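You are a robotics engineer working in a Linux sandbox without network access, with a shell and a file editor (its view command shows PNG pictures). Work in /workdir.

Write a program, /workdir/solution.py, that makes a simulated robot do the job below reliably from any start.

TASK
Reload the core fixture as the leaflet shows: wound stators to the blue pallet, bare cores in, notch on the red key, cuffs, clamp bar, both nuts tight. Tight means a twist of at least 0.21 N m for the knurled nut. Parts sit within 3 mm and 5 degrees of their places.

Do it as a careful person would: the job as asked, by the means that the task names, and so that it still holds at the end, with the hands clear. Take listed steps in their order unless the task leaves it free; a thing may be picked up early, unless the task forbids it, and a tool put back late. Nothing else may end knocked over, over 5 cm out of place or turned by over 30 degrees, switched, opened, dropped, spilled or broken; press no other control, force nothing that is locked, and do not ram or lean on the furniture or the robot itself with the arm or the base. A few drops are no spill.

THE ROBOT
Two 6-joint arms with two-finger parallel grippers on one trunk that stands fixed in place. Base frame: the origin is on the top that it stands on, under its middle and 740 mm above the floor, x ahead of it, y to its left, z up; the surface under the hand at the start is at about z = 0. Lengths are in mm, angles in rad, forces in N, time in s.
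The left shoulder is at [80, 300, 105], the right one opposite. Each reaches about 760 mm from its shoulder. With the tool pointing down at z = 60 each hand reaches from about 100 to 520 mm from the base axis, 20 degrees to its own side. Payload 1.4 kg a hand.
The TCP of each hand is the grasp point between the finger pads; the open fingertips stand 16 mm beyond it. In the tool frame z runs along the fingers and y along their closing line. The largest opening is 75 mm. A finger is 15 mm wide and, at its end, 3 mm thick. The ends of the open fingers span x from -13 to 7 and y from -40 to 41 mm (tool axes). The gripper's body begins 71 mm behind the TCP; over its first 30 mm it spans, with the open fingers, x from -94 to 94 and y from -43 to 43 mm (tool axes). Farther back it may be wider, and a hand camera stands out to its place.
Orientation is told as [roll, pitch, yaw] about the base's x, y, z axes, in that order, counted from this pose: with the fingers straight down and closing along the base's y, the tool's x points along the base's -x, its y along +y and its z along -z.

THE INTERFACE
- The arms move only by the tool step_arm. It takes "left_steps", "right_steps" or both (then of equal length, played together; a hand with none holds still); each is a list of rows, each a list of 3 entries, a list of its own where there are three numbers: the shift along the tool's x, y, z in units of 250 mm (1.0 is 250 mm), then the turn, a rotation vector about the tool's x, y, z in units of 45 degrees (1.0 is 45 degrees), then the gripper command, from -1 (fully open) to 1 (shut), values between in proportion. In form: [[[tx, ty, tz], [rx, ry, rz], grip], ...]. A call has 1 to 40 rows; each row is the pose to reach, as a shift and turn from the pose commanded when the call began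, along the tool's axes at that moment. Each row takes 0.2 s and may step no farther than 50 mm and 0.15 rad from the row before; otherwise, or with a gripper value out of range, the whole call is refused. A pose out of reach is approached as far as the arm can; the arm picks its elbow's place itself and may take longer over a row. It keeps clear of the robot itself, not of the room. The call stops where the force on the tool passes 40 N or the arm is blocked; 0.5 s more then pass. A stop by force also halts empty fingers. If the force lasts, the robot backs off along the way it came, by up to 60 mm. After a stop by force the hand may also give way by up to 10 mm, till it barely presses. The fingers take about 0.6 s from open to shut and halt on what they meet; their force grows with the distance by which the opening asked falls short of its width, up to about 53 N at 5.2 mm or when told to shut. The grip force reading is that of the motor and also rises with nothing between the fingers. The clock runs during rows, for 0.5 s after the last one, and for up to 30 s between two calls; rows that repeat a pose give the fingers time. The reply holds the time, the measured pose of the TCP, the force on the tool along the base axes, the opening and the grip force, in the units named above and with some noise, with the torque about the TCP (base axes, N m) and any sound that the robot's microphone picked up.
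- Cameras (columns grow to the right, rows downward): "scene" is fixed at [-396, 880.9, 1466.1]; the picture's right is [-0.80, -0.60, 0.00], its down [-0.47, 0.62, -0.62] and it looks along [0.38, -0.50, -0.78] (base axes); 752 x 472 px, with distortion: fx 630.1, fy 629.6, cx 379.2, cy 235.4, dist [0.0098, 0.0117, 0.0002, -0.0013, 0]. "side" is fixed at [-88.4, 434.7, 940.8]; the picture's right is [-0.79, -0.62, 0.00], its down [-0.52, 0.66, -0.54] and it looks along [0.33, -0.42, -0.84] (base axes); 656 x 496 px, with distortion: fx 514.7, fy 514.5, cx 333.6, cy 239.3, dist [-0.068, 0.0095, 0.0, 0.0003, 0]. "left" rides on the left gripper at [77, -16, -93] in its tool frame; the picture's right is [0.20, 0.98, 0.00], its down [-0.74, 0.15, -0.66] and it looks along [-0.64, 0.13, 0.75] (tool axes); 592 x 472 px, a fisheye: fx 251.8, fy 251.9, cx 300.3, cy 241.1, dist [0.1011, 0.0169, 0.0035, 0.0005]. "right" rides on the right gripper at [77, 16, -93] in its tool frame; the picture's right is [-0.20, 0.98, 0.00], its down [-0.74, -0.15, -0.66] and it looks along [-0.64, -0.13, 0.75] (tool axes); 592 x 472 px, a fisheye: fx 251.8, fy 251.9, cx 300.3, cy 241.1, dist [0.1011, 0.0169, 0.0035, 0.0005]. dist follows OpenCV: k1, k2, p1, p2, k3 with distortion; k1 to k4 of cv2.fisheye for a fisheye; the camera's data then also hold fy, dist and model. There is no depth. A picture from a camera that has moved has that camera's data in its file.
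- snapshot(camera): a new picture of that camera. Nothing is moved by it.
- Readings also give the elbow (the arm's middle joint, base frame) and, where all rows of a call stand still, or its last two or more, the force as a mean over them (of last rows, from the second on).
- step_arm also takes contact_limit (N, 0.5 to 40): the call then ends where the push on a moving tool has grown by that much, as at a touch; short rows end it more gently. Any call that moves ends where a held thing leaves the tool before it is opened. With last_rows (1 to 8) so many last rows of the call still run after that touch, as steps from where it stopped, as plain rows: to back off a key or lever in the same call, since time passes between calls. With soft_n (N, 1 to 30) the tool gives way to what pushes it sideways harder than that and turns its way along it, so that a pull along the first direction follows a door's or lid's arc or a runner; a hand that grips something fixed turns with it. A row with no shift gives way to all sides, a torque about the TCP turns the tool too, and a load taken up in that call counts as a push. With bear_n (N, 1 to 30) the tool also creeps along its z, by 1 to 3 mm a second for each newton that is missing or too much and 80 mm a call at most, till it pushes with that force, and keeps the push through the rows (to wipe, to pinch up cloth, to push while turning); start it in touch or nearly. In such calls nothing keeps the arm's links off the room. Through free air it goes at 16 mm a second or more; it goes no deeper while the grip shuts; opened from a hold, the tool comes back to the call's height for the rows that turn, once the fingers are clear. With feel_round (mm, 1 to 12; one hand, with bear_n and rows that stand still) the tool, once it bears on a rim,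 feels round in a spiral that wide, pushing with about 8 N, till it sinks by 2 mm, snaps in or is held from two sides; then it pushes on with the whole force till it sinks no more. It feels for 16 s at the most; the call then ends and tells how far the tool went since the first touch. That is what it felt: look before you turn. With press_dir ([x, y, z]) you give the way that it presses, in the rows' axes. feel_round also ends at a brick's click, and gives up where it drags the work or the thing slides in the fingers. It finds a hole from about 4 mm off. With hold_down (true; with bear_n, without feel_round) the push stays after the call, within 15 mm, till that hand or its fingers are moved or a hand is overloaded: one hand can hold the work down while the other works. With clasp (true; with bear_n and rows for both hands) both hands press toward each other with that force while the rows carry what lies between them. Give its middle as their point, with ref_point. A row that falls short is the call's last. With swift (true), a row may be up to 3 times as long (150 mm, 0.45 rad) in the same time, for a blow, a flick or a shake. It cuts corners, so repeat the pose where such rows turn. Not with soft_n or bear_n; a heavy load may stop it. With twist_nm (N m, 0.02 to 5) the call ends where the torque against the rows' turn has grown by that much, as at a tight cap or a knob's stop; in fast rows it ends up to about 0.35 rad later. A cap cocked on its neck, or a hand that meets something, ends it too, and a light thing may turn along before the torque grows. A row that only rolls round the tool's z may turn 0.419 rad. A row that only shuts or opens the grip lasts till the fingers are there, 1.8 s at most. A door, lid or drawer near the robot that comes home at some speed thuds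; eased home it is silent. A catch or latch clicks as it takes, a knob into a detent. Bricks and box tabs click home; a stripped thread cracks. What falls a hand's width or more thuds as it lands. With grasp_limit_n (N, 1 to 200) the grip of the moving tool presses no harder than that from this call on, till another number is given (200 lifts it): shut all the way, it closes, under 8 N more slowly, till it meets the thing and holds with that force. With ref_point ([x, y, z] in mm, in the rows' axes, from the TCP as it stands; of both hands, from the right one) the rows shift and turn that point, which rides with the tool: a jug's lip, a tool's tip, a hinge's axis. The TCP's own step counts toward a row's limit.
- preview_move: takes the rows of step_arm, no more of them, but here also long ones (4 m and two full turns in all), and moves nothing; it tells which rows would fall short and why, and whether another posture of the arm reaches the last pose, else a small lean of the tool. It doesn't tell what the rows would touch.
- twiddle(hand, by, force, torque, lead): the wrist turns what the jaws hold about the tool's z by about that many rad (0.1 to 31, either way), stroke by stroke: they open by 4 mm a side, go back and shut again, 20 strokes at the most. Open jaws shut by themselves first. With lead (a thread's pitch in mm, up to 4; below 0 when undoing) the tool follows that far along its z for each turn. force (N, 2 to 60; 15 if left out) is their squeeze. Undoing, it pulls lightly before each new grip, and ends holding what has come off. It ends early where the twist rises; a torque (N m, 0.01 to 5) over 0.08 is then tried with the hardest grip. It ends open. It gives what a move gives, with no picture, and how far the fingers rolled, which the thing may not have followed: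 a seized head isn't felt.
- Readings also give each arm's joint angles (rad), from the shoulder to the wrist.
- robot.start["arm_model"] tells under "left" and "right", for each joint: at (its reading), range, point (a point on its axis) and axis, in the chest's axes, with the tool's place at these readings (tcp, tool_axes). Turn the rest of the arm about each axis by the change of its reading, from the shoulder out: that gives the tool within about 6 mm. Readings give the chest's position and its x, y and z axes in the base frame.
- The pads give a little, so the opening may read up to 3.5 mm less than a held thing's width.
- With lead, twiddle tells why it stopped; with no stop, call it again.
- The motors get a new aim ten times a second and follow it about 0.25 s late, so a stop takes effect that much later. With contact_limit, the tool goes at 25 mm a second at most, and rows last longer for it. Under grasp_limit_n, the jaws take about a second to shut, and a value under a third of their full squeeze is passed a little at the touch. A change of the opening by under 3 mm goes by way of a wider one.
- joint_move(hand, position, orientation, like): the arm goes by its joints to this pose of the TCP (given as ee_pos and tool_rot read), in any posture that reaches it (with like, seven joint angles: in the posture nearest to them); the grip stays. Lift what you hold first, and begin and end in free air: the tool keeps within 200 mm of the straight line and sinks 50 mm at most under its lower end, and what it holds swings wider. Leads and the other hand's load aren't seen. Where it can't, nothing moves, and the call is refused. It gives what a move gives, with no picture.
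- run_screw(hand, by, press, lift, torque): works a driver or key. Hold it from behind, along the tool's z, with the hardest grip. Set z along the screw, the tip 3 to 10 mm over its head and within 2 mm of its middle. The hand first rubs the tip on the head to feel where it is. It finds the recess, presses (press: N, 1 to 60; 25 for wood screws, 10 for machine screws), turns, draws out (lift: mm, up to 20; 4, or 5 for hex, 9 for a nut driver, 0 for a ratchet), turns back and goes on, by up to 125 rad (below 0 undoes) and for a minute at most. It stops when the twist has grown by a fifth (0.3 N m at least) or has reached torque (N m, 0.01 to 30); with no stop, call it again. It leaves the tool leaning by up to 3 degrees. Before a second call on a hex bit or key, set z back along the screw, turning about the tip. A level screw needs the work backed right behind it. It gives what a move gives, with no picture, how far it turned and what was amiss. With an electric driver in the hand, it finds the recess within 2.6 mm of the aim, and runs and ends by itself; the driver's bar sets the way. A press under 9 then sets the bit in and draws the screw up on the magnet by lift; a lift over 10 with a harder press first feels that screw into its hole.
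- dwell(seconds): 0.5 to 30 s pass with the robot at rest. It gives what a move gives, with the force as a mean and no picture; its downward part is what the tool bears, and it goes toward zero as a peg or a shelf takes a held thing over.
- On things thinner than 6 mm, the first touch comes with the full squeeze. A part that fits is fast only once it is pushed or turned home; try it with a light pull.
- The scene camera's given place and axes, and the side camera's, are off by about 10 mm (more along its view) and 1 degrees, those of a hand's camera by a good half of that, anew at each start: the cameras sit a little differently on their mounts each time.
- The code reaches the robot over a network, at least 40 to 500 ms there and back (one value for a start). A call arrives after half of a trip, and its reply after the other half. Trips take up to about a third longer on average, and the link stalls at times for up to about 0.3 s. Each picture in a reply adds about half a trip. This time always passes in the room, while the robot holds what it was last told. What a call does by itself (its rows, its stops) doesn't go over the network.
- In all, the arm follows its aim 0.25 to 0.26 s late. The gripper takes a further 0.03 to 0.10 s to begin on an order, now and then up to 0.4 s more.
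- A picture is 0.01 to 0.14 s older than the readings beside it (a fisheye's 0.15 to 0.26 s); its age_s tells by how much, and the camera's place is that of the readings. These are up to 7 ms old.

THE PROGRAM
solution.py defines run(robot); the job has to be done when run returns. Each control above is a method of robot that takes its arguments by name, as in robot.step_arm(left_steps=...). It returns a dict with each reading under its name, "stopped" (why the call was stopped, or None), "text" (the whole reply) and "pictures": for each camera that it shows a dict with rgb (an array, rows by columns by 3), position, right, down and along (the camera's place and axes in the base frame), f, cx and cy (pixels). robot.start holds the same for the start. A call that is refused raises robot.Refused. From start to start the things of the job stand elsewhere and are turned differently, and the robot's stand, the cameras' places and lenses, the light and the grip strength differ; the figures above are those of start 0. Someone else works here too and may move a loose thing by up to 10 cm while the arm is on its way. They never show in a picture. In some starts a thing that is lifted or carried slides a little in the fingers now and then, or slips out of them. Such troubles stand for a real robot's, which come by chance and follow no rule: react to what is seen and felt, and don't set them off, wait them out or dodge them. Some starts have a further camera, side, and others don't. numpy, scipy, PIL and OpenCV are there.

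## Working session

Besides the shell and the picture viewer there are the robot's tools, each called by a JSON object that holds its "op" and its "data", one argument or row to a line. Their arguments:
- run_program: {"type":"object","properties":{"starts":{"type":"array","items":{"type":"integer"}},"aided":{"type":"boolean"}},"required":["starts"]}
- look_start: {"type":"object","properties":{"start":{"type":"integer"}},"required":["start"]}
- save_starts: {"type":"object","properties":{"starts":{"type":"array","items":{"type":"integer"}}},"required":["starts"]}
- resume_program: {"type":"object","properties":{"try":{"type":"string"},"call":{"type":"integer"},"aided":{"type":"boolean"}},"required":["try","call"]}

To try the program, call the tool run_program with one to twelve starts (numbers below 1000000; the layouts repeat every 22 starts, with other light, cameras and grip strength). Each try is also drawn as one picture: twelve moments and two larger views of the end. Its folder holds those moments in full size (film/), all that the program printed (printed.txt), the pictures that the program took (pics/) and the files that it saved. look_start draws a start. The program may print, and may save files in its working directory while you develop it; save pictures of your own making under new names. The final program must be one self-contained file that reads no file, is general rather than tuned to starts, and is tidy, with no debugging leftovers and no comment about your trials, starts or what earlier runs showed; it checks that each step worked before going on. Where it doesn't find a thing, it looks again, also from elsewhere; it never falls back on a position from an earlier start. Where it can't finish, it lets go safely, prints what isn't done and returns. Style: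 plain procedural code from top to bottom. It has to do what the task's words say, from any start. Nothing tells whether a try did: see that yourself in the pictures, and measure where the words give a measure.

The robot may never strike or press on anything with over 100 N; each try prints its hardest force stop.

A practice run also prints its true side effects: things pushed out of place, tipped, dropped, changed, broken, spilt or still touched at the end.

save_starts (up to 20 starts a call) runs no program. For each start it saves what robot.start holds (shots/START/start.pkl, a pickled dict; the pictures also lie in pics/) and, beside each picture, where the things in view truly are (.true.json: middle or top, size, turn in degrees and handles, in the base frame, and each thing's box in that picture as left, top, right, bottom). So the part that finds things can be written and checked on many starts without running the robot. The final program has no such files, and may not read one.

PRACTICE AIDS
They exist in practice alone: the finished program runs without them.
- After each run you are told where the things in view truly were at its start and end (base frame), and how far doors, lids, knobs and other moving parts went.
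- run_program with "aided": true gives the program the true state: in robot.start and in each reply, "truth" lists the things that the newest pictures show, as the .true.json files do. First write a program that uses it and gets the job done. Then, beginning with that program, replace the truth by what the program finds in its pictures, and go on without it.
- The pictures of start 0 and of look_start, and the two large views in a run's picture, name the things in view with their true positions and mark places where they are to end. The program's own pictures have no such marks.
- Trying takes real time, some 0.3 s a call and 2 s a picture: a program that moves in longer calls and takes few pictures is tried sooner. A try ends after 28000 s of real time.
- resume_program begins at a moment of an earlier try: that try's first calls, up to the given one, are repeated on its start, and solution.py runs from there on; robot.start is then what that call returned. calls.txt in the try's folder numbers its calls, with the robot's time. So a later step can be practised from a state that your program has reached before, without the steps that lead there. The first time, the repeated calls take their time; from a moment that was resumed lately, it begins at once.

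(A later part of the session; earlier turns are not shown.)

```bash
cd /workdir; cat src/h_*.py
```

```text
# ---------------------------------------------------------------- looking for parts

def forget(part):
    world["parts"] = [other for other in world["parts"] if other is not part]


def look_at(robot, target, sight, distance, leeway=1.0):
    """A view of a point from about a direction, or None if no hand gets within the leeway of that."""
    choice = viewpoint(target, unit(sight), distance)
    if not choice or choice[2] > leeway:
        return None
    take_turn(robot, choice[0], choice[1], 75)
    return look(robot, choice[0])


def leads_seen(pose, views):
    """How much more clearly than need be the views show leads on a stator's top; zero if none faces it."""
    return max([lead_marks(pose, view) - 0.11 for view in views if shows_top(pose, view) > 0.55], default=0)


def top_up(kind, pose, views):
    """A pose with the part's top as z: a stator's is the end with the leads, a core is alike at both ends."""
    ends = sorted([pose, upended(pose)], key=tilt_of)
    if kind == "stator":
        return max(ends, key=lambda end: leads_seen(end, views))
    return ends[0] if kind == "core" else pose


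def examine(part, views):
    """Sets a part's pose to what fits several views best, whichever way up that is."""
    kind, solids, before = part["kind"], all_solids(part), part["pose"]
    views = [masked(view, kind, part) for view in views]
    fits = [track_part(kind, before, views, solids, (5, 5, 5, 0.03, 0.06, 0.03), 0)]
    if kind != "bar":
        fits += [search_part(kind, before[0], views, solids, (6, 6, 8), tilts)
                 for tilts in ((0, 0.8), (0.8, 2.3), (2.3, np.pi))]
    pose, part["score"] = likeliest(kind, fits, views, solids)
    if part["score"] > 0.2:
        part["pose"] = headed(kind, top_up(kind, pose, views), views, before)


def inspect(robot, part):
    """Looks at a part from three sides, its ends first, to learn how it lies. False, and forgotten, if it is gone."""
    views, tried = [], [0 * UP]
    while len(views) < 3 and len(tried) < 5 and (len(views) < 2 or part["score"] > 0.12):
        axis = part["pose"][1][:, 2] * np.copysign(1, part["pose"][1][2, 2])
        around = turn(2, np.arctan2(axis[1], axis[0]) + np.pi * np.array([1, 0.5, 1.5, 0]))[..., 0]
        sights = unit(np.vstack([axis, around]) + 0.8 * UP)
        tried.append(sights[np.argmin((sights @ np.transpose(tried)).max(1) + [-0.3, -0.25, 0, 0, 0])])
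        if view := look_at(robot, part["pose"][0], tried[-1], 190, 0.55):
            views.append(view)
            examine(part, views)
    part["inspected"] = True
    if part["score"] < 0.25:
        world["ghosts"].append(part["pose"][0])
        forget(part)
    return part["score"] >= 0.25


def find_new(robot, kind, view):
    """Whether a view shows one more part of a kind that an inspection bears out."""
    return bool(view) and any(inspect(robot, part) for part in discover(kind, [view]))


def search(robot, kind, targets, sight=UP):
    """Looks at one point of the bench after the other till one more part of a kind is found."""
    return any(find_new(robot, kind, look_at(robot, target * [1, 1, 0], sight, 270)) for target in targets)


def search_bench(robot, kind):
    """Searches the whole bench from above, then from either side."""
    middle = stand_pose("fixture")[0] * [0, 1, 0]
    rows = [middle + [x, y, 0] for y in (-380, -130, 130, 380) for x in (190, 430)]
    return any(search(robot, kind, rows[::order], np.array(sight))
               for order, sight in ((1, [0, 0, 1]), (-1, [-0.2, 0.5, 1]), (1, [-0.2, -0.5, 1])))


def search_near(robot, part, view=None):
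    """Gives a part up as not being where it was thought, and looks for it round there."""
    forget(part)
    if not find_new(robot, part["kind"], view):
        search(robot, part["kind"], part["pose"][0] + [[0, 0, 0], [40, 80, 0], [-40, -80, 0]])


def find_again(part, view):
    """Updates a part's pose from a close view, keeping the way it lies. False if the part isn't there."""
    kind, solids, before = part["kind"], all_solids(part), part["pose"]
    spread = (4, 4, 2, 0.015, 0.015, 0.04) if kind == "bar" else (5, 5, 2.5, 0.1, 0.1, 0.1)
    before = before[0] - min(0, lowest(kind, before)) * UP, before[1]
    tilts = tilt_of(before) - 0.6, tilt_of(before) + 0.6
    pose, score = track_part(kind, before, [view], solids, spread, 0.6)
    if kind != "bar":
        pose, score = rested(kind, pose, score, [view], solids, 0.6, tilts)
    if kind != "bar" and score < 0.6:
        other, fit = search_part(kind, before[0], [masked(view, kind, part)], solids, (8, 8, 6), tilts)
        if other and fit - unsupported(kind, other, [view], solids) > score + 0.05:
            pose, score = other, fit
    part["score"] = score
    if score < 0.3:
        return part["inspected"] and score > 0.15
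    pose = headed(kind, pose if pose[1][:, 2] @ before[1][:, 2] > 0 else upended(pose), [view], before)
    part.update(pose=pose, odd=score < 0.4 or tilt_of(pose) > 0.7 or kind == "stator" and leads_seen(pose, [view]) < 0)
    return True


def check_on(robot, hand, part):
    """Looks at a part from over it. If it isn't there, looks for it elsewhere and gives False."""
    view = look(robot, hand)
    if find_again(part, view):
        return True
    search_near(robot, part, view)
    return False


# ---------------------------------------------------------------- picking

HOVER = 50
GRIP_LEAST = np.array([9, 0.008, 9, 0.008, 0.012, 0.06])


def joints_for(hand, pose, hold):
    return inverse(hand, compose(pose, invert(hold)))


def held_pose(hand):
    return compose(tool_pose(hand), arms[hand]["hold"])


def holding(hand):
    return abs(arms[hand]["width"] + 1 - SHAPES[arms[hand]["part"]["kind"]]["width"]) < 5


def approach(robot, part, seat):
    """Brings a hand over a part and looks at it from there. Gives the plan for it, or None."""
    settled = None
    for _ in range(6):
        if not part["inspected"] and (part["odd"] or part["misses"]):
            settled = None
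            if not inspect(robot, part):
                search_near(robot, part)
                return None
        plan = plan_part(part, seat, settled)
        if plan["cost"] > COST_LIMIT + 15 * part["misses"]:
            return None
        hand = plan["hand"]
        hover = lifted(hand, joints_for(hand, part["pose"], plan["hold"]), HOVER)
        if hand == settled and abs(hover - true_joints(hand)) @ [350, 350, 300, 100, 70, 50] < 50:
            return plan
        settled = hand if take_turn(robot, hand, hover, SHAPES[part["kind"]]["opening"]) else None
        if settled and not check_on(robot, hand, part):
            return None
    return None


def let_go(robot, hand, pose):
    """Opens the fingers and lifts them clear of a part, which is then thought to be at a pose."""
    arm, part = arms[hand], arms[hand]["part"]
    part.update(hand=None, pose=pose, inspected=False)
    arm["part"] = None
    set_opening(robot, hand, SHAPES[part["kind"]]["opening"])
    rise(robot, hand, HOVER)


def pick(robot, plan):
    """Grips a part from the hover and lifts it. False if it isn't in the hand then, or not alone."""
    hand, part, hold = plan["hand"], plan["part"], plan["hold"]
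    arm, q = arms[hand], joints_for(hand, part["pose"], hold)
    if not (follow(robot, hand, [lifted(hand, q, HOVER - 8)])
            and follow(robot, hand, [lifted(hand, q, height) for height in (28, 14, 0)], 10)
            and norm(compose(tool_pose(hand), hold)[0] - part["pose"][0]) < 10
            and steer(robot, hand, hold, part["pose"], GRIP_LEAST)):
        arm["blocked"].append(q)
        rise(robot, hand, HOVER)
        return False
    hold = compose(invert(tool_pose(hand)), part["pose"])[0] * [1, 0, 1], hold[1]
    alone = set_opening(robot, hand, 0) < SHAPES[part["kind"]]["width"] + 1.2 + 0.6 * part["misses"]
    part["hand"] = hand
    arm.update(part=part, hold=hold)
    if not alone:
        arm["blocked"].append(q)
    if not (alone and holding(hand) and rise(robot, hand, 40) and holding(hand)):
        let_go(robot, hand, part["pose"])
        check_on(robot, hand, part)
        return False
    return True


# ---------------------------------------------------------------- placing

NUT_LEAD = 1.25 / (2 * np.pi)
NUT_RUN = 36
TIGHT = 0.33


def measure_hold(robot, hand):
    """Looks at the held part and at what is under it, and updates how the part sits in the hand."""
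    arm, view = arms[hand], look(robot, hand)
    kind, inside = arm["part"]["kind"], dict(view, pose=mount_pose(hand), clear=view["lit"])
    before = arm["hold"][0] * [1, 0, 1], arm["hold"][1]
    spread = (1.5, 1, 1.5, 0.02, 0.03, 0.05) if kind == "nut" else (3, 1, 3, 0.02, 0.07, 0.05)
    hold, score = track_part(kind, before, [inside], NO_SOLIDS, spread, 1)
    if score < 0.5:
        wider = track_part(kind, before, [inside], NO_SOLIDS, (7, 1, 7, 0.04, 0.25, 0.12), 1)
        hold, score = wider if wider[1] > score + 0.04 else (hold, score)
    arm["part"]["score"] = score
    if score > 0.25:
        arm["hold"] = hold


def bring(robot, hand, goal, height):
    """Carries the held part to a height over a goal and measures it there. False if it doesn't get there."""
    for _ in range(3):
        before = arms[hand]["hold"]
        q = joints_for(hand, goal, before)
        if joint_room(hand, q) < 0 or not travel(robot, hand, lifted(hand, q, height)) or not holding(hand):
            return False
        measure_hold(robot, hand)
        if norm(difference(arms[hand]["hold"], before) * [1, 1, 1, 50, 50, 50]) < 8:
            break
    return joint_room(hand, joints_for(hand, goal, arms[hand]["hold"])) > 0


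def wobble(robot, hand, goal, bearing):
    """Lowers the held part into its seat, circling and leaning, so that its low edge finds the way in."""
    hold, shape = arms[hand]["hold"], SHAPES[arms[hand]["part"]["kind"]]
    heights = np.r_[np.linspace(5, -5, 32) + shape["entry"], np.linspace(shape["entry"] - 5, shape["depth"], 9)[1:]]
    angles, share = np.arange(40) * np.pi / 4, np.clip(np.linspace(39 / 8, 0, 40), 0, 1)[:, None]
    lean = np.tile(shape["lean"] * np.array([np.sin(bearing), -np.cos(bearing)]), (40, 1))
    steps = share * np.c_[shape["circle"] * np.cos(angles), shape["circle"] * np.sin(angles), 0 * angles,
                          lean, shape["swing"] * np.sin(0.7 * angles)]
    route = joints_for(hand, nudge(goal, steps + heights[:, None] * np.eye(6)[2]), hold)
    return (joint_room(hand, route).min() > -0.05 and follow(robot, hand, [lifted(hand, route[0], 6), route[0]], 8)
            and follow(robot, hand, list(route)))


def is_seated(part, view):
    """Whether a view shows a part as it is meant to stand. If not, its pose is set to what the view shows."""
    pose, score = track_part(part["kind"], part["pose"], [view], all_solids(part), (2, 2, 3, 0.06, 0.06, 0.02), 1)
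    off = difference(pose, part["pose"])
    if score > 0.33 and norm(off[:2]) < 3 and -4 < off[2] < 2 and norm(off[3:5]) < 0.07 and abs(off[5]) < 0.07:
        return True
    find_again(part, view)
    return False


def turn_nut(robot, hand, seat, hold, heights, headings, pace=30):
    """Takes a hand through the poses that it has with a nut at these heights over its seat and these headings."""
    poses = seat_pose(seat)[0] + (heights + 0 * headings)[:, None] * UP, turn(2, headings)
    return follow(robot, hand, list(joints_for(hand, poses, hold)), pace)


def start_nut(robot, hand, seat, headings):
    """Gives the held nut its first turn on the stud. False if it then comes off at a light pull."""
    hold = arms[hand]["hold"]
    if not turn_nut(robot, hand, seat, hold, SHAPES["nut"]["depth"], headings):
        return not holding(hand)
    low = held_pose(hand)[0][2]
    if not turn_nut(robot, hand, seat, hold, 14, headings[-1:], 3):
        return True
    if held_pose(hand)[0][2] > low + 3.5 and holding(hand):
        return False
    turn_nut(robot, hand, seat, hold, 6, headings[-1:], 3)
    return True


def regrip_nut(robot, hand, seat, hold, height, headings):
    """Opens the fingers, goes back to the start of the stroke and shuts them. False if no nut is in them then."""
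    set_opening(robot, hand, SHAPES["nut"]["opening"])
    now = np.cos(headings - heading_of(compose(tool_pose(hand), hold))).argmax()
    if arms[hand]["adrift"] or not turn_nut(robot, hand, seat, hold, height, headings[now::-1]):
        rise(robot, hand, HOVER)
        q = joints_for(hand, (seat_pose(seat)[0], turn(2, headings[0])), hold)
        if not travel(robot, hand, lifted(hand, q, HOVER)):
            return False
        look(robot, hand)
        turn_nut(robot, hand, seat, hold, height + np.array([28, 14, 0]), headings[[0, 0, 0]], 10)
    set_opening(robot, hand, 0)
    return holding(hand)


def tighten(robot, hand, seat, hold):
    """Runs a started nut down, in short pieces near its seat, till the wrist's twist tells twice that it is tight."""
    headings = stroke_for(hand, seat, hold)
    span, idle, strained, misses = headings[0] - headings[-1], [], 0, 0
    turned = span
    while turned < 1.6 * NUT_RUN and misses < 4:
        heights = np.maximum(NUT_RUN - turned + headings - headings[0], 0) * NUT_LEAD
        if not regrip_nut(robot, hand, seat, hold, heights[0], headings):
            misses += 2
            arms[hand]["adrift"] = True
            continue
        careful = turned + span > NUT_RUN - 2 or misses or strained
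        for piece in np.array_split(np.arange(1, len(headings)), len(headings) // 3 if careful else 1):
            reply = turn_nut(robot, hand, seat, hold, heights[piece], headings[piece])
            if not reply:
                misses += 1
                break
            twist = reply[hand + "_wrist_torque"][2]
            strained = strained + 1 if twist > TIGHT + min(np.median(idle or [1]), 0.15) else 0
            if strained == 2:
                return True
            idle.append(twist)
        turned += span
    return False


def insert(robot, plan):
    """Tries to get the held part down into its seat, or a nut onto its thread. Gives the seated pose, or None."""
    hand, seat, kind = plan["hand"], plan["seat"], plan["part"]["kind"]
    spin = compose(invert(seat_pose(seat)), plan["goal"])
    for attempt in range(4):
        if kind == "nut":
            headings = stroke_for(hand, seat, arms[hand]["hold"])
            spin = np.zeros(3), turn(2, headings[0] - heading_of(seat_pose(seat)))
        if bring(robot, hand, compose(seat_pose(seat), spin), SHAPES[kind]["entry"] + 24):
            goal = compose(seat_pose(seat), spin)
            if kind == "nut" and arms[hand]["hold"][1][2, 2] > -0.985:
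                break
            if (wobble(robot, hand, goal, heading_of(seat_pose(seat)) + (0, 1.6, -1.6, 0)[attempt])
                    and held_pose(hand)[0][2] < goal[0][2] + SHAPES[kind]["home"]
                    and (kind != "nut" or start_nut(robot, hand, seat, headings))):
                return goal
            rise(robot, hand, SHAPES[kind]["entry"] + 15)
            arms[hand]["adrift"] = True
        elif holding(hand):
            rots = turn(2, YAWS[::36 // SHAPES[kind]["alike"]])
            goal = easiest_goal(hand, compose(seat_pose(seat), (np.zeros((len(rots), 3)), rots)))
            if not goal:
                break
            spin = compose(invert(seat_pose(seat)), goal)
        if not holding(hand):
            break
    return None


def set_down(robot, hand, goal):
    """Stands the held part on the bench, at the goal or else on another free spot."""
    arm, part = arms[hand], arms[hand]["part"]
    for _ in range(3):
        goal = goal or spare_goal(hand)
        if goal and bring(robot, hand, goal, 30) or not holding(hand):
            break
        goal = None
    if not holding(hand):
        return False
    goal = goal or resting(part["kind"], (held_pose(hand)[0] * [1, 1, 0], held_pose(hand)[1]))
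    q = joints_for(hand, (goal[0] - 3 * UP, goal[1]), arm["hold"])
    follow(robot, hand, [lifted(hand, q, 12), q], 6)
    upright = np.r_[goal[0][:2], SHAPES[part["kind"]]["rest"]], turn(2, heading_of(goal))
    let_go(robot, hand, upright if tilt_of(goal) < 0.5 else goal)
    check_on(robot, hand, part)
    return True


def deliver(robot, plan):
    """Takes the held part to its seat and checks it there, or else sets it down. True if it went as planned."""
    hand, part, seat = plan["hand"], plan["part"], plan["seat"]
    if seat and (goal := insert(robot, plan)):
        tight = part["kind"] == "nut" and tighten(robot, hand, seat, plan["hold"])
        let_go(robot, hand, goal)
        view = look(robot, hand)
        part["pose"] = seat_pose(seat)[0], goal[1]
        seated = is_seated(part, view)
        if part["kind"] != "nut":
            part["seat"] = seat if seated else None
        elif tight or part["score"] > 0.3 and norm((part["pose"][0] - goal[0])[:2]) < 4:
            part.update(seat=seat, faulty=not (tight and seated))
        return bool(part["seat"])
    if holding(hand) and set_down(robot, hand, None if seat else plan["goal"]):
        return not seat
    let_go(robot, hand, held_pose(hand))
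    search_near(robot, part)
    return False


# ---------------------------------------------------------------- the job

def move_part(robot, part, seat):
    plan = approach(robot, part, seat)
    return bool(plan) and pick(robot, plan) and deliver(robot, plan)


def make_room(robot, part, seat):
    """Moves aside the loose part that crowds another part or its seat the most."""
    others = [(min(gap_between(other, part["kind"], pose) for pose in (part["pose"], seat_pose(seat))), other)
              for other in loose_parts() if other is not part and other["kind"] != "bar"]
    gap, other = min(others, key=lambda item: item[0], default=(99, None))
    return gap < 25 and move_part(robot, other, None)


def clear_ahead(robot, kind):
    """Moves aside the other parts that would be boxed in once the seats of a kind are filled."""
    filled = np.vstack([solids_of(kind, seat_pose(seat)) for seat in free_seats(kind)])
    for part in loose_parts():
        if part["kind"] != kind and cheapest(pick_costs(part, None, filled)) > max(20, cheapest(pick_costs(part)) + 5):
            move_part(robot, part, None)


def fill_seats(robot, kind):
    """Puts all parts of a kind in their seats. False if that fails."""
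    clear_ahead(robot, kind)
    for _ in range(3 * WANTED[kind] + 10):
        if len(parts_of(kind)) < WANTED[kind]:
            search_bench(robot, kind)
        if not loose_parts(kind):
            break
        part, seat = choose_move(kind)
        if not move_part(robot, part, seat) and any(other is part for other in world["parts"]):
            part.update(misses=part["misses"] + 1, inspected=False)
            for arm in arms.values():
                arm["adrift"] = True
            if part["misses"] == 2:
                make_room(robot, part, seat)
            if part["misses"] == 4:
                world["ghosts"].append(part["pose"][0])
                search_near(robot, part)
    return not free_seats(kind) and not any(part["faulty"] for part in parts_of(kind))


STEPS = {"stator": "wound stators onto the pallet", "core": "bare cores into the fixture",
         "cuff": "cuffs onto the cores", "bar": "clamp bar onto the studs", "nut": "both nuts tight"}


def run(robot):
    """Maps the bench, then does the steps in their order, each only once the one before it is complete."""
    prepare_shapes()
    reset_arms(robot)
    if not any(map_bench(survey(robot, shift)) for shift in (0, -0.15, -0.3)):
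        print("Nothing is done: the fixture or the pallet was not found.")
        return
    steps = list(STEPS)
    while steps and fill_seats(robot, steps[0]):
        steps.pop(0)
    for hand in HANDS:
        park(robot, hand)
    print("Not done: " + "; ".join(STEPS[kind] for kind in steps) + "." if steps else "The fixture is reloaded.")
```

```bash
cd /workdir; cat src/e_*.py
```

```text
# ---------------------------------------------------------------- finding the parts

WANTED = {"stator": 4, "core": 4, "cuff": 4, "bar": 1, "nut": 2}
CELL = 2.0
BENCH = np.dstack(np.meshgrid(np.arange(-30, 690, CELL), np.arange(-780, 780, CELL), [0.0], indexing="ij"))
ANGLES = np.radians(np.arange(0, 360, 2.5))


def outline(shape, spacing, side=0.12):
    """A round part's edges for an eye on its x side. The side is its radius over the eye's distance."""
    across_x, across_y = side, np.sqrt(1 - side**2)
    return np.vstack([circle(r, z, spacing=spacing) for r, z in shape["rings"]]
                     + [path([(r * across_x, sign * r * across_y, z) for z in ends], spacing)
                        for r, *ends in shape["walls"] for sign in (1, -1)])


def prepare_shapes():
    """For each round part: coloured patches, and how much of them and of its edges shows from each side."""
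    for shape in SHAPES.values():
        if "rings" not in shape:
            continue
        rows = [np.zeros((0, 6))]
        for _, _, z, _, _, half, outer, inner in shape["solids"][shape["painted"]]:
            width = (outer - inner) / 2
            for r, height, outward, upward in ((outer, z, 2 * half, 0), (inner, z, -2 * half, 0),
                                               *[(inner + k * width, z + sign * half, 0, sign * width)
                                                 for k in (0.5, 1.5) for sign in (1, -1)]):
                ring = circle(r, height, spacing=10)
                normal = outward * cross(ring[:, 3:], UP) + upward * UP
                rows.append(np.hstack([ring[:, :3], normal * 2 * np.pi * r / len(ring)]))
        shape["patches"], shape["probes"] = np.vstack(rows), outline(shape, 8)
        solids = placed_solids((np.zeros(3), np.eye(3)), shape["solids"])
        shape["patch_share"], shape["probe_share"] = [], []
        for angle in np.linspace(0, np.pi, 37):
            sight = np.array([np.sin(angle), 0, np.cos(angle)])
            shape["patch_share"].append(np.maximum(shape["patches"][:, 3:] @ sight, 0)
                                        * ~hidden(shape["patches"][:, :3], 220 * sight, solids))
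            shape["probe_share"].append(norm(cross(shape["probes"][:, 3:], sight))
                                        * ~hidden(shape["probes"][:, :3], 220 * sight, solids))


def facing(poses, eye):
    """Round parts turned about their axes till their x faces the eye, and the angle of sight's index."""
    axis, sight = poses[1][..., 2], unit(eye - poses[0] + 1e-3)
    lift = np.clip((axis * sight).sum(-1), -1, 1)
    x = unit(sight - lift[..., None] * axis)
    return (poses[0], np.stack([x, cross(axis, x), axis], -1)), np.rint(np.arccos(lift) * 36 / np.pi).astype(int)


def colour_share(kind, view, poses):
    """The areas of a round part that show its colour in a view, and that should."""
    shape = SHAPES[kind]
    turned, index = facing(poses, view["pose"][0])
    spots = pixels(view, carry(turned, shape["patches"][:, :3]))
    area = np.array(shape["patch_share"])[index] * sample(view["clear"], spots)
    return (area * sample(view[shape["colour"]], spots)).sum(-1) / 255, area.sum(-1)


def part_merit(kind, views, poses):
    """For many poses: how well a thing's edges and colour agree with the views."""
    shape, merit = SHAPES[kind], 0
    for view in views:
        if "rings" not in shape:
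            merit += edge_merit(view, poses, shape["probes"]).sum(1)
            continue
        turned, index = facing(poses, view["pose"][0])
        merit += (edge_merit(view, turned, shape["probes"]) * np.array(shape["probe_share"])[index]).sum(1)
        if shape["colour"]:
            coloured, whole = colour_share(kind, view, poses)
            merit += np.maximum(coloured - 0.4 * whole, 0.2 * (coloured - 0.4 * whole)) / 25
    return merit


def fit_part(kind, pose, views, solids=NO_SOLIDS, spread=(3, 3, 3, 0.08, 0.08, 0.08), start=None):
    """Fits a part that is thought to be at a pose to the views. Gives its pose and the share of its edges found."""
    shape, prior = SHAPES[kind], np.diag(1 / np.array(spread, float)**2)
    step = difference(start or pose, pose)
    for reach in (2.5, 2, 1.5, 1, 1):
        now, info, pull, seen, hits = nudge(pose, step), prior, -prior @ step, 0, 0
        cover = np.vstack([solids, solids_of(kind, now)])
        for view in views:
            eye = view["pose"][0]
            if "rings" in shape:
                side = shape["walls"][0][0] / max(norm(cross(eye - now[0], now[1][:, 2])), 40)
                points, tangents = placed_edges(facing(now, eye)[0], outline(shape, 2.0, side))
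            else:
                points, tangents = placed_edges(now, shape["edges"])
            shown = ~hidden(points, eye, cover)
            weight, push, count, good = match_edges(view, points[shown], tangents[shown], now[0], reach)
            info, pull, seen, hits = info + 0.3 * weight, pull + 0.3 * push, seen + count, hits + good
        step = step + np.linalg.solve(info, pull)
    return nudge(pose, step), hits / max(seen, 40)


def sight_of(view, centre, radius, solids):
    """How well a view shows a ball: the share of it in clear sight, less from afar."""
    points = centre + circle(radius, 0, spacing=99)[:, :3] * np.tile([[1], [0.4]], (6, 1))
    shown = (sample(view["clear"], pixels(view, points)) > 0) & ~hidden(points, view["pose"][0], solids)
    return shown.mean()**2 * min(1, 250 / norm(view["pose"][0] - centre))**2


def votes(views, colour, level):
    """A map of the bench: how much the views agree on a colour, or else on a core's twelve slots."""
    offsets = np.arange(-13, 14) * CELL
    ring = np.hypot(*np.meshgrid(offsets, offsets))
    slots = np.exp(12j * np.arctan2(*np.meshgrid(offsets, offsets))) * ramp(-abs(ring - 20.5), -4.5, -2.5)
    total, weights, points = 0, 0.02, (BENCH + level * UP).astype(np.float32)
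    for view in views:
        local = (points - view["pose"][0].astype(np.float32)) @ view["pose"][1].astype(np.float32)
        spots, distance = project(view, local), norm(local)
        weight = sample(view["clear"], spots) * (300 * (view["pose"][0][2] - level) / distance**2)**2
        if colour:
            value = sample(view[colour], spots) / 255
        else:
            grey = np.log(sample(view["rgb"][..., 1], spots) + 8)
            value = np.hypot(*[cv2.filter2D(grey, -1, part) for part in (slots.real, slots.imag)]) / 25
        total, weights = total + weight * value, weights + weight
    return (total / weights).astype(np.float32)


def peaks(values, count, gap, least):
    """The bench points with the highest values, at least a gap apart."""
    values, found = values.copy(), []
    while len(found) < count and values.max() > least:
        row, col = np.unravel_index(values.argmax(), values.shape)
        found.append(BENCH[row, col])
        cv2.circle(values, (int(col), int(row)), int(gap / CELL), 0, -1)
    return found


def scatter(centre, shifts, tilts, count):
    """Random poses round a point, tilted within a range of angles and turned any way."""
    random = np.random.default_rng(0)
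    rot = turn(2, random.uniform(0, 2 * np.pi, count)) @ turn(1, random.uniform(*tilts, count))
    return centre + random.normal(size=(count, 3)) * shifts, rot


def best_views(views, centre, radius, solids):
    sights = np.array([sight_of(view, centre + 10 * UP, radius, solids) for view in views])
    return [views[k] for k in np.argsort(-sights)[:4] if sights[k] > max(0.1, 0.25 * sights.max())]


def polar_levels(view, pose, radii, height):
    """Log colours on rings round a part's axis, at each 2.5 degrees, and whether they are in clear sight."""
    points = turn(2, ANGLES)[:, None, :, 0] * radii[:, None] + height * UP
    spots = pixels(view, carry(pose, points))
    return np.log(sample(view["rgb"], spots) + 8), sample(view["clear"], spots)


def shows_top(pose, view):
    """How squarely a view faces a part's top, from -1 to 1."""
    return unit(view["pose"][0] - pose[0]) @ pose[1][:, 2]


def upended(pose):
    return pose[0], pose[1] * [1, -1, -1]


def red_mark(pose, views):
    """The angle round a core's top at which its red tooth is, and how clearly that shows."""
    redness = 0 * ANGLES
    for view in views:
        levels, clear = polar_levels(view, pose, np.array([19.5, 21, 22.5, 24, 25]), 12.5)
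        red = (levels @ [1, -0.5, -0.5]).mean(1)
        redness += (shows_top(pose, view) > 0.2) * clear.min(1) * (red - np.median(red)) / len(views)
    near = (redness.argmax() + np.arange(-4, 5)) % len(ANGLES)
    weights = np.maximum(redness[near] - 0.3 * redness.max(), 0)
    return np.angle((weights * np.exp(1j * ANGLES[near])).sum()), redness.max()


def lead_marks(pose, view):
    """How clearly the arc of coloured leads shows on a stator's top."""
    levels, clear = polar_levels(view, pose, np.arange(14.5, 26, 0.5), 23.5)
    green = levels @ [-1, 2, -1]
    ridge = green[:, 5:-5] - np.maximum(green[:, :-10], green[:, 10:])
    return median_filter(ridge * clear[:, 5:-5], (25, 1), mode="wrap").max()


def slot_share(pose, view):
    """How much of the pattern round the end of a core that a view faces is that of twelve slots."""
    levels, clear = polar_levels(view, pose, np.arange(18.0, 24), np.copysign(12.5, shows_top(pose, view)))
    grey = levels[..., 1].mean(1)
    power = abs(np.fft.rfft((grey - gaussian_filter1d(grey, 6, mode="wrap")) * clear.min(1)))**2
    return power[12] / (power[4:40].sum() + 1e-9)


def quality(kind, pose, views, edges, least=0.0):
    """From 0 to 1: how well a fitted part agrees with the views.

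    Missing colour or slots lower it, and so does a fit that is seen only edge-on, but not under a least share.
    """
    if kind == "bar":
        return edges
    faced = [view for view in views if abs(shows_top(pose, view)) > 0.2]
    if kind == "core":
        tooth = ramp(red_mark(pose, views)[1], 0.04, 0.12) if least else 0
        return edges * max([least, tooth] + [ramp(slot_share(pose, view), 0.12, 0.4) for view in faced])
    coloured, whole = np.sum([colour_share(kind, view, pose) for view in views], 0)
    return edges * max(least, min(1, coloured / (0.65 * whole + 1e-9)) * (1 if faced else 0.6))


def headed(kind, pose, views, before):
    """A round part's pose turned about its axis: x at a core's red tooth if that shows, else as it was before."""
    if kind == "core" and (mark := red_mark(pose, views))[1] > 0.14:
        return pose[0], pose[1] @ turn(2, mark[0])
    return pose if kind == "bar" else (pose[0], pose[1] @ turn(2, heading_of(compose(invert(pose), before))))


def hull_points(kind):
    """Points on the outside of a part."""
    return np.vstack([circle(outer, z + sign * half, spacing=16) if outer else rectangle(x, y, z + sign * half, 16)
                      for _, _, z, x, y, half, outer, _ in SHAPES[kind]["solids"] for sign in (1, -1)])[:, :3]


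def lowest(kind, poses):
    """How high a part's lowest point is in one or many poses."""
    return poses[0][..., 2] + (poses[1][..., 2, :] @ hull_points(kind).T).min(-1)


def resting(kind, pose):
    """A pose moved up or down till the part just stands on the bench."""
    return pose[0] - lowest(kind, pose) * UP, pose[1]


def fit_resting(kind, centre, tilt, views, solids):
    """Fits a round part that rests on the bench at a tilt, where a point appears to be."""
    eye, random = views[0]["pose"][0], np.random.default_rng(0)
    height = resting(kind, (centre, turn(1, tilt)))[0][2] + 0.5
    centre = eye + (centre - eye) * (eye[2] - height) / (eye[2] - centre[2])
    count = int(200 + 600 * np.sin(tilt))
    poses = (centre + random.normal(size=(count, 3)) * [3, 3, 1],
             turn(2, random.uniform(0, 2 * np.pi, count)) @ turn(1, tilt))
    start, _ = evolve(lambda poses: part_merit(kind, views, poses), poses, np.diag([1.2, 1.2, 0.5, 0, 0, 0.12]), 4, 80)
    return fit_part(kind, (centre, start[1]), views, solids, (9, 9, 1.5, 0.004, 0.004, 0.1), start)


def unsupported(kind, pose, views, solids):
    """What to take off a pose's score for being sunk into something, or for floating if only one view shows it."""
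    gap = min(lowest(kind, pose), nearest(carry(pose, hull_points(kind)), solids).min())
    return 0.3 * max(ramp(-gap, 1.5, 10), ramp(gap, 3, 15) * (len(views) == 1))


def rested(kind, pose, score, views, solids, least, tilts):
    """A round part's pose and score, or those of a way to rest on the bench, within some tilts, that fits as well."""
    best = score - unsupported(kind, pose, views, solids), pose, score
    for tilt in SHAPES[kind]["tilts"] if lowest(kind, pose) < 9 else ():
        unsure = best[0] < 0.65 or tilt_of(best[1]) > 0.4
        if tilts[0] <= tilt <= tilts[1] and (unsure or abs(tilt - tilt_of(best[1])) < 0.4):
            found, edges = fit_resting(kind, pose[0], tilt, views, solids)
            fit = quality(kind, found, views, edges, least)
            merit = fit - unsupported(kind, found, views, solids) + (0.05 if tilt == 0 else 0)
            best = max(best, (merit, found, fit), key=lambda option: option[0])
    return best[1], max(score, best[2])


def search_part(kind, centre, views, solids, shifts=(4, 4, 5), tilts=None):
    """The pose of a round part near a point, and how well it fits. A range of tilts may be given."""
    shape = SHAPES[kind]
    views = best_views(views, centre, shape["solids"][0][6], solids)
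    if not views:
        return None, 0

    def merit(poses):
        return part_merit(kind, views, poses) + len(views) * np.minimum(lowest(kind, poses) + 2, 0)

    poses = scatter(centre, shifts, tilts or (0, 1.6 if kind == "stator" else 0.6), 1000)
    pose, _ = evolve(merit, poses, np.diag([2.5, 2.5, 3, 0.15, 0.15, 0.15]), 8, 200)
    pose, edges = fit_part(kind, pose, views, solids)
    pose, score = rested(kind, pose, quality(kind, pose, views, edges), views, solids, 0, tilts or (0, np.pi))
    return headed(kind, pose, views, pose), score


def track_part(kind, pose, views, solids, spread, least):
    """The pose of a part near where it is thought to be, and how well it fits."""
    spread = np.array(spread, float)

    def merit(poses):
        return part_merit(kind, views, poses) - 0.4 * ((difference(poses, pose) / spread)**2).sum(1)

    steps = np.random.default_rng(0).normal(size=(600, 6)) * spread
    start, _ = evolve(merit, nudge(pose, steps), np.diag(spread / 2), 6, 150)
    found, edges = fit_part(kind, pose, views, solids, spread, start)
    return headed(kind, found, views, pose), quality(kind, found, views, edges, least)


def search_flat(kind, centre, views, shifts, heading, lean=0.0):
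    """The pose of a flat-standing thing near a point, by its edges. The heading is a range of angles."""
    random = np.random.default_rng(0)
    poses = (centre + random.normal(size=(1500, 3)) * [*shifts, 0],
             turn(2, random.uniform(*heading, 1500)) @ turn(1, lean))
    return evolve(lambda poses: part_merit(kind, views, poses), poses, np.diag([3, 3, 0, 0, 0, 0.025]), 6, 150)


def blob(values):
    """The middle and the heading of the long axis of the biggest patch on a map of the bench."""
    _, labels, stats, _ = cv2.connectedComponentsWithStats((values > 0.5).astype(np.uint8))
    if len(stats) < 2 or stats[1:, 4].max() * CELL**2 < 3000:
        return None, 0
    points = BENCH[labels == 1 + stats[1:, 4].argmax()]
    axis = np.linalg.eigh(np.cov(points[:, :2].T))[1][:, 1]
    return points.mean(0), np.arctan2(axis[1], axis[0])


# ---------------------------------------------------------------- what is where

world = {}


def seat_pose(seat):
    kind, number = seat
    return compose(stand_pose(SHAPES[kind]["stand"]), (SHAPES[kind]["seats"][number], np.eye(3)))


def all_solids(without=None):
    """Everything that stands on the bench, but for one part and what is in a hand."""
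    parts = [part for part in world["parts"] if part is not without and not part["hand"]]
    return np.vstack([world["fixed"]] + [solids_of(name, stand_pose(name)) for name in belief["stands"]]
                     + [solids_of(part["kind"], part["pose"]) for part in parts])


def distances(points, solids, reach=1e9):
    """For sets of points: how near each set comes to each solid. Solids beyond the reach are left out."""
    points = points.astype(np.float32)
    flat = points.reshape(-1, 3)
    low, high = flat.min(0, initial=np.inf), flat.max(0, initial=-np.inf)
    for solid in solids.astype(np.float32):
        axes = solid[8:].reshape(3, 3)
        extent = abs(axes) @ (solid[3:6] + solid[6] * np.array([1, 1, 0])) + reach
        if (solid[:3] - extent < high).all() and (solid[:3] + extent > low).all():
            x, y, z = abs(axes.T @ (flat - solid[:3]).T) - solid[3:6, None]
            side = np.hypot(np.maximum(x, 0), np.maximum(y, 0)) + np.minimum(np.maximum(x, y), 0)
            side = np.maximum(side - solid[6], solid[7] - side) if solid[7] else side - solid[6]
            gap = np.hypot(np.maximum(side, 0), np.maximum(z, 0)) + np.minimum(np.maximum(side, z), 0)
            yield gap.reshape(points.shape[:-1])


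def nearest(points, solids, reach=150):
    least = np.full(points.shape[:-1], reach, np.float32)
    for gaps in distances(points, solids, reach):
        np.minimum(least, gaps, out=least)
    return least


def parts_of(kind):
    return [part for part in world["parts"] if part["kind"] == kind]


def likeliest(kind, fits, views, solids):
    """Of several poses with their scores the best one, the score being less where nothing bears the part."""
    return max([(pose, score - unsupported(kind, pose, views, solids) if pose else -1) for pose, score in fits],
               key=lambda fit: fit[1])


def doubt(pose):
    """How much better than usual a find has to fit: far from the fixture, or where one proved false."""
    aside = abs(pose[0][1] - stand_pose("fixture")[0][1])
    return 0.5 * ramp(aside, 520, 610) + 0.15 * sum(norm(pose[0] - ghost) < 20 for ghost in world["ghosts"])


def find_bar(views, solids, height):
    """The bar's pose if it lies level at a height, and how well it fits."""
    centre, heading = blob(votes(views, "brass", height + SHAPES["bar"]["level"]))
    if centre is None or not (views := best_views(views, centre + height * UP, 60, solids)):
        return None, 0
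    pose, _ = search_flat("bar", centre + height * UP, views, (12, 12), heading - np.pi / 2 + np.array([-0.08, 0.08]))
    return fit_part("bar", pose, views, solids, (3, 3, 1 + height / 10, 0.01, 0.01 + height / 800, 0.03))


def masked(view, kind, without=None):
    """A view in which the known parts of a kind's colour, but for one, count as not in clear sight."""
    clear = view["clear"].copy()
    for part in world["parts"]:
        if part is not without and SHAPES[part["kind"]]["colour"] == SHAPES[kind]["colour"]:
            corners = pixels(view, carry(part["pose"], 1.1 * hull_points(part["kind"])))
            cv2.fillConvexPoly(clear, cv2.convexHull(corners.astype(np.int32)), 0)
    return dict(view, clear=clear)


def perches(kind, centre, views, solids):
    """A point over the bench and, for a single view, those before it at which a part may lie on top of something."""
    ray = views[0]["pose"][0] - centre
    line = centre + np.arange(0, 80, 15)[:, None] * ray / ray[2]
    touching = nearest(line[:, None] + hull_points(kind) - 10 * UP, solids).min(1) < 0
    return line[:1 + (len(views) == 1) * (touching * np.arange(len(line))).max()]


def find_round_parts(kind, views, solids):
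    """For each place where a part may be: the poses that fit there, with their scores."""
    shape, radius = SHAPES[kind], SHAPES[kind]["solids"][0][6]
    values = votes([masked(view, kind) for view in views], shape["colour"], shape["level"])
    if shape["colour"]:
        values[values > 0.05] *= nearest(BENCH[values > 0.05] + 20 * UP, world["fixed"]) > 5
        values = cv2.GaussianBlur(values, (0, 0), 0.6 * radius / CELL)
    centres = [centre + (shape["rest"] + 4) * UP
               for centre in peaks(values, WANTED[kind] + 3, 1.6 * radius, 0.14 if shape["colour"] else 0.4)
               if all(norm((centre - part["pose"][0])[:2]) > 1.3 * radius for part in parts_of(kind))]
    return [[search_part(kind, point, views, solids) for point in perches(kind, centre, views, solids)]
            for centre in centres]


def discover(kind, views):
    """Adds the parts of a kind that the views show and that aren't known yet, the likeliest first. Yields each."""
    solids = all_solids()
    if kind == "bar":
        found = [[find_bar(views, solids, height) for height in (0, 38, 72)]]
    else:
        found = find_round_parts(kind, views, solids)
    best = [likeliest(kind, fits, views, solids) for fits in found]
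    best = [(pose, score - doubt(pose)) for pose, score in best if pose]
    for pose, score in sorted(best, key=lambda fit: -fit[1]):
        if score > 0.3 and len(parts_of(kind)) < WANTED[kind] and all(
                norm(pose[0] - part["pose"][0]) > 0.65 * SHAPES[kind]["width"] for part in parts_of(kind)):
            world["parts"].append(dict(kind=kind, pose=pose, score=score, seat=None, hand=None, misses=0, faulty=False,
                                       odd=score < 0.4 or tilt_of(pose) > 0.7, inspected=False))
            yield world["parts"][-1]


def find_pallet(views):
    """Adds the blue pallet to the belief. False if it isn't found."""
    centre, _ = blob(votes(views, "blue", 8))
    if centre is None or not (views := best_views(views, centre, 50, NO_SOLIDS)):
        return False
    pose, _ = search_flat("pallet", centre, views, (4, 4), (-np.pi / 4, np.pi / 4))
    index = STAND_INDEX["pallet"] + np.arange(3)
    belief["mean"][index] = *pose[0][:2], heading_of(pose)
    belief["cov"][index, index] = np.array([3, 3, 0.03])**2
    belief["stands"].append("pallet")
    return fit_part("pallet", pose, views)[1] > 0.35


def find_obstacle(kind, views, centre, lean, least):
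    """The solids of the leaflet's board or of the tray, if its edges show with some least merit near a point."""
    if not (views := best_views(views, centre - [60, 0, 0], 110, NO_SOLIDS)):
        return NO_SOLIDS
    poses = [search_flat(kind, centre + [x, y, 0], views, (25, 45), (-0.2, 0.2), lean)
             for x in (-30, 30) for y in (-70, 70)]
    pose, merit = max(poses, key=lambda item: item[1])
    return solids_of(kind, pose) if merit > least else NO_SOLIDS


def map_clutter(views):
    """How far each point of the bench is from anything unknown that shows edges in every view."""
    least = np.full(BENCH.shape[:2], 1e4, np.float32)
    for view in views:
        spots = pixels(view, BENCH + 10 * UP)
        energy = sample(cv2.dilate(norm(view["flow"].astype(np.float32)), np.ones((5, 5))), spots)
        near = (sample(view["clear"], spots) > 0) & (norm(BENCH - view["pose"][0]) < 520)
        least[near] = np.minimum(least, energy)[near]
    busy = least > 170
    busy[busy] = nearest(BENCH[busy] + 8 * UP, all_solids()) > 12
    world["room"] = cv2.distanceTransform((~busy).astype(np.uint8), cv2.DIST_L2, 5) * CELL


def room_at(points):
    return sample(world["room"], ((points - BENCH[0, 0]) / CELL)[..., 1::-1])


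def map_bench(views):
    """Calibrates the arms and finds the stands, the obstacles and the parts."""
    if not calibrate(views):
        return False
    world.update(parts=[], ghosts=[], fixed=placed_solids((np.zeros(3), np.eye(3)), ROBOT_SOLIDS))
    for hand in HANDS:
        own = [view for view in views if view["hand"] == hand]
        world[hand] = np.median([np.median(chroma(view["rgb"])[view["clear"] > 0][::9], 0) for view in own], 0)
    for view in views:
        aim_view(view)
        add_colours(view, world[view["hand"]])
    if not find_pallet(views):
        return False
    belief["cov"] *= 2
    for view in views:
        localise(view)
    dots = [sum(sample(view["red"], pixels(view, carry(stand_pose("fixture"), NESTS + [x, 0, 38]))).sum()
                for view in views) for x in (32.5, -32.5)]
    belief["mean"][STAND_INDEX["fixture"] + 2] += np.pi * (dots[1] > dots[0])
    for kind, offset, lean, least in (("leaflet", [280, 50, 5], 0.528, 12), ("tray", [55, 280, 0], 0, 50)):
        solids = find_obstacle(kind, views, stand_pose("fixture")[0] + offset, lean, least)
        world["fixed"] = np.vstack([world["fixed"], solids])
    for kind in WANTED:
        list(discover(kind, views))
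    map_clutter(views)
    return True
```

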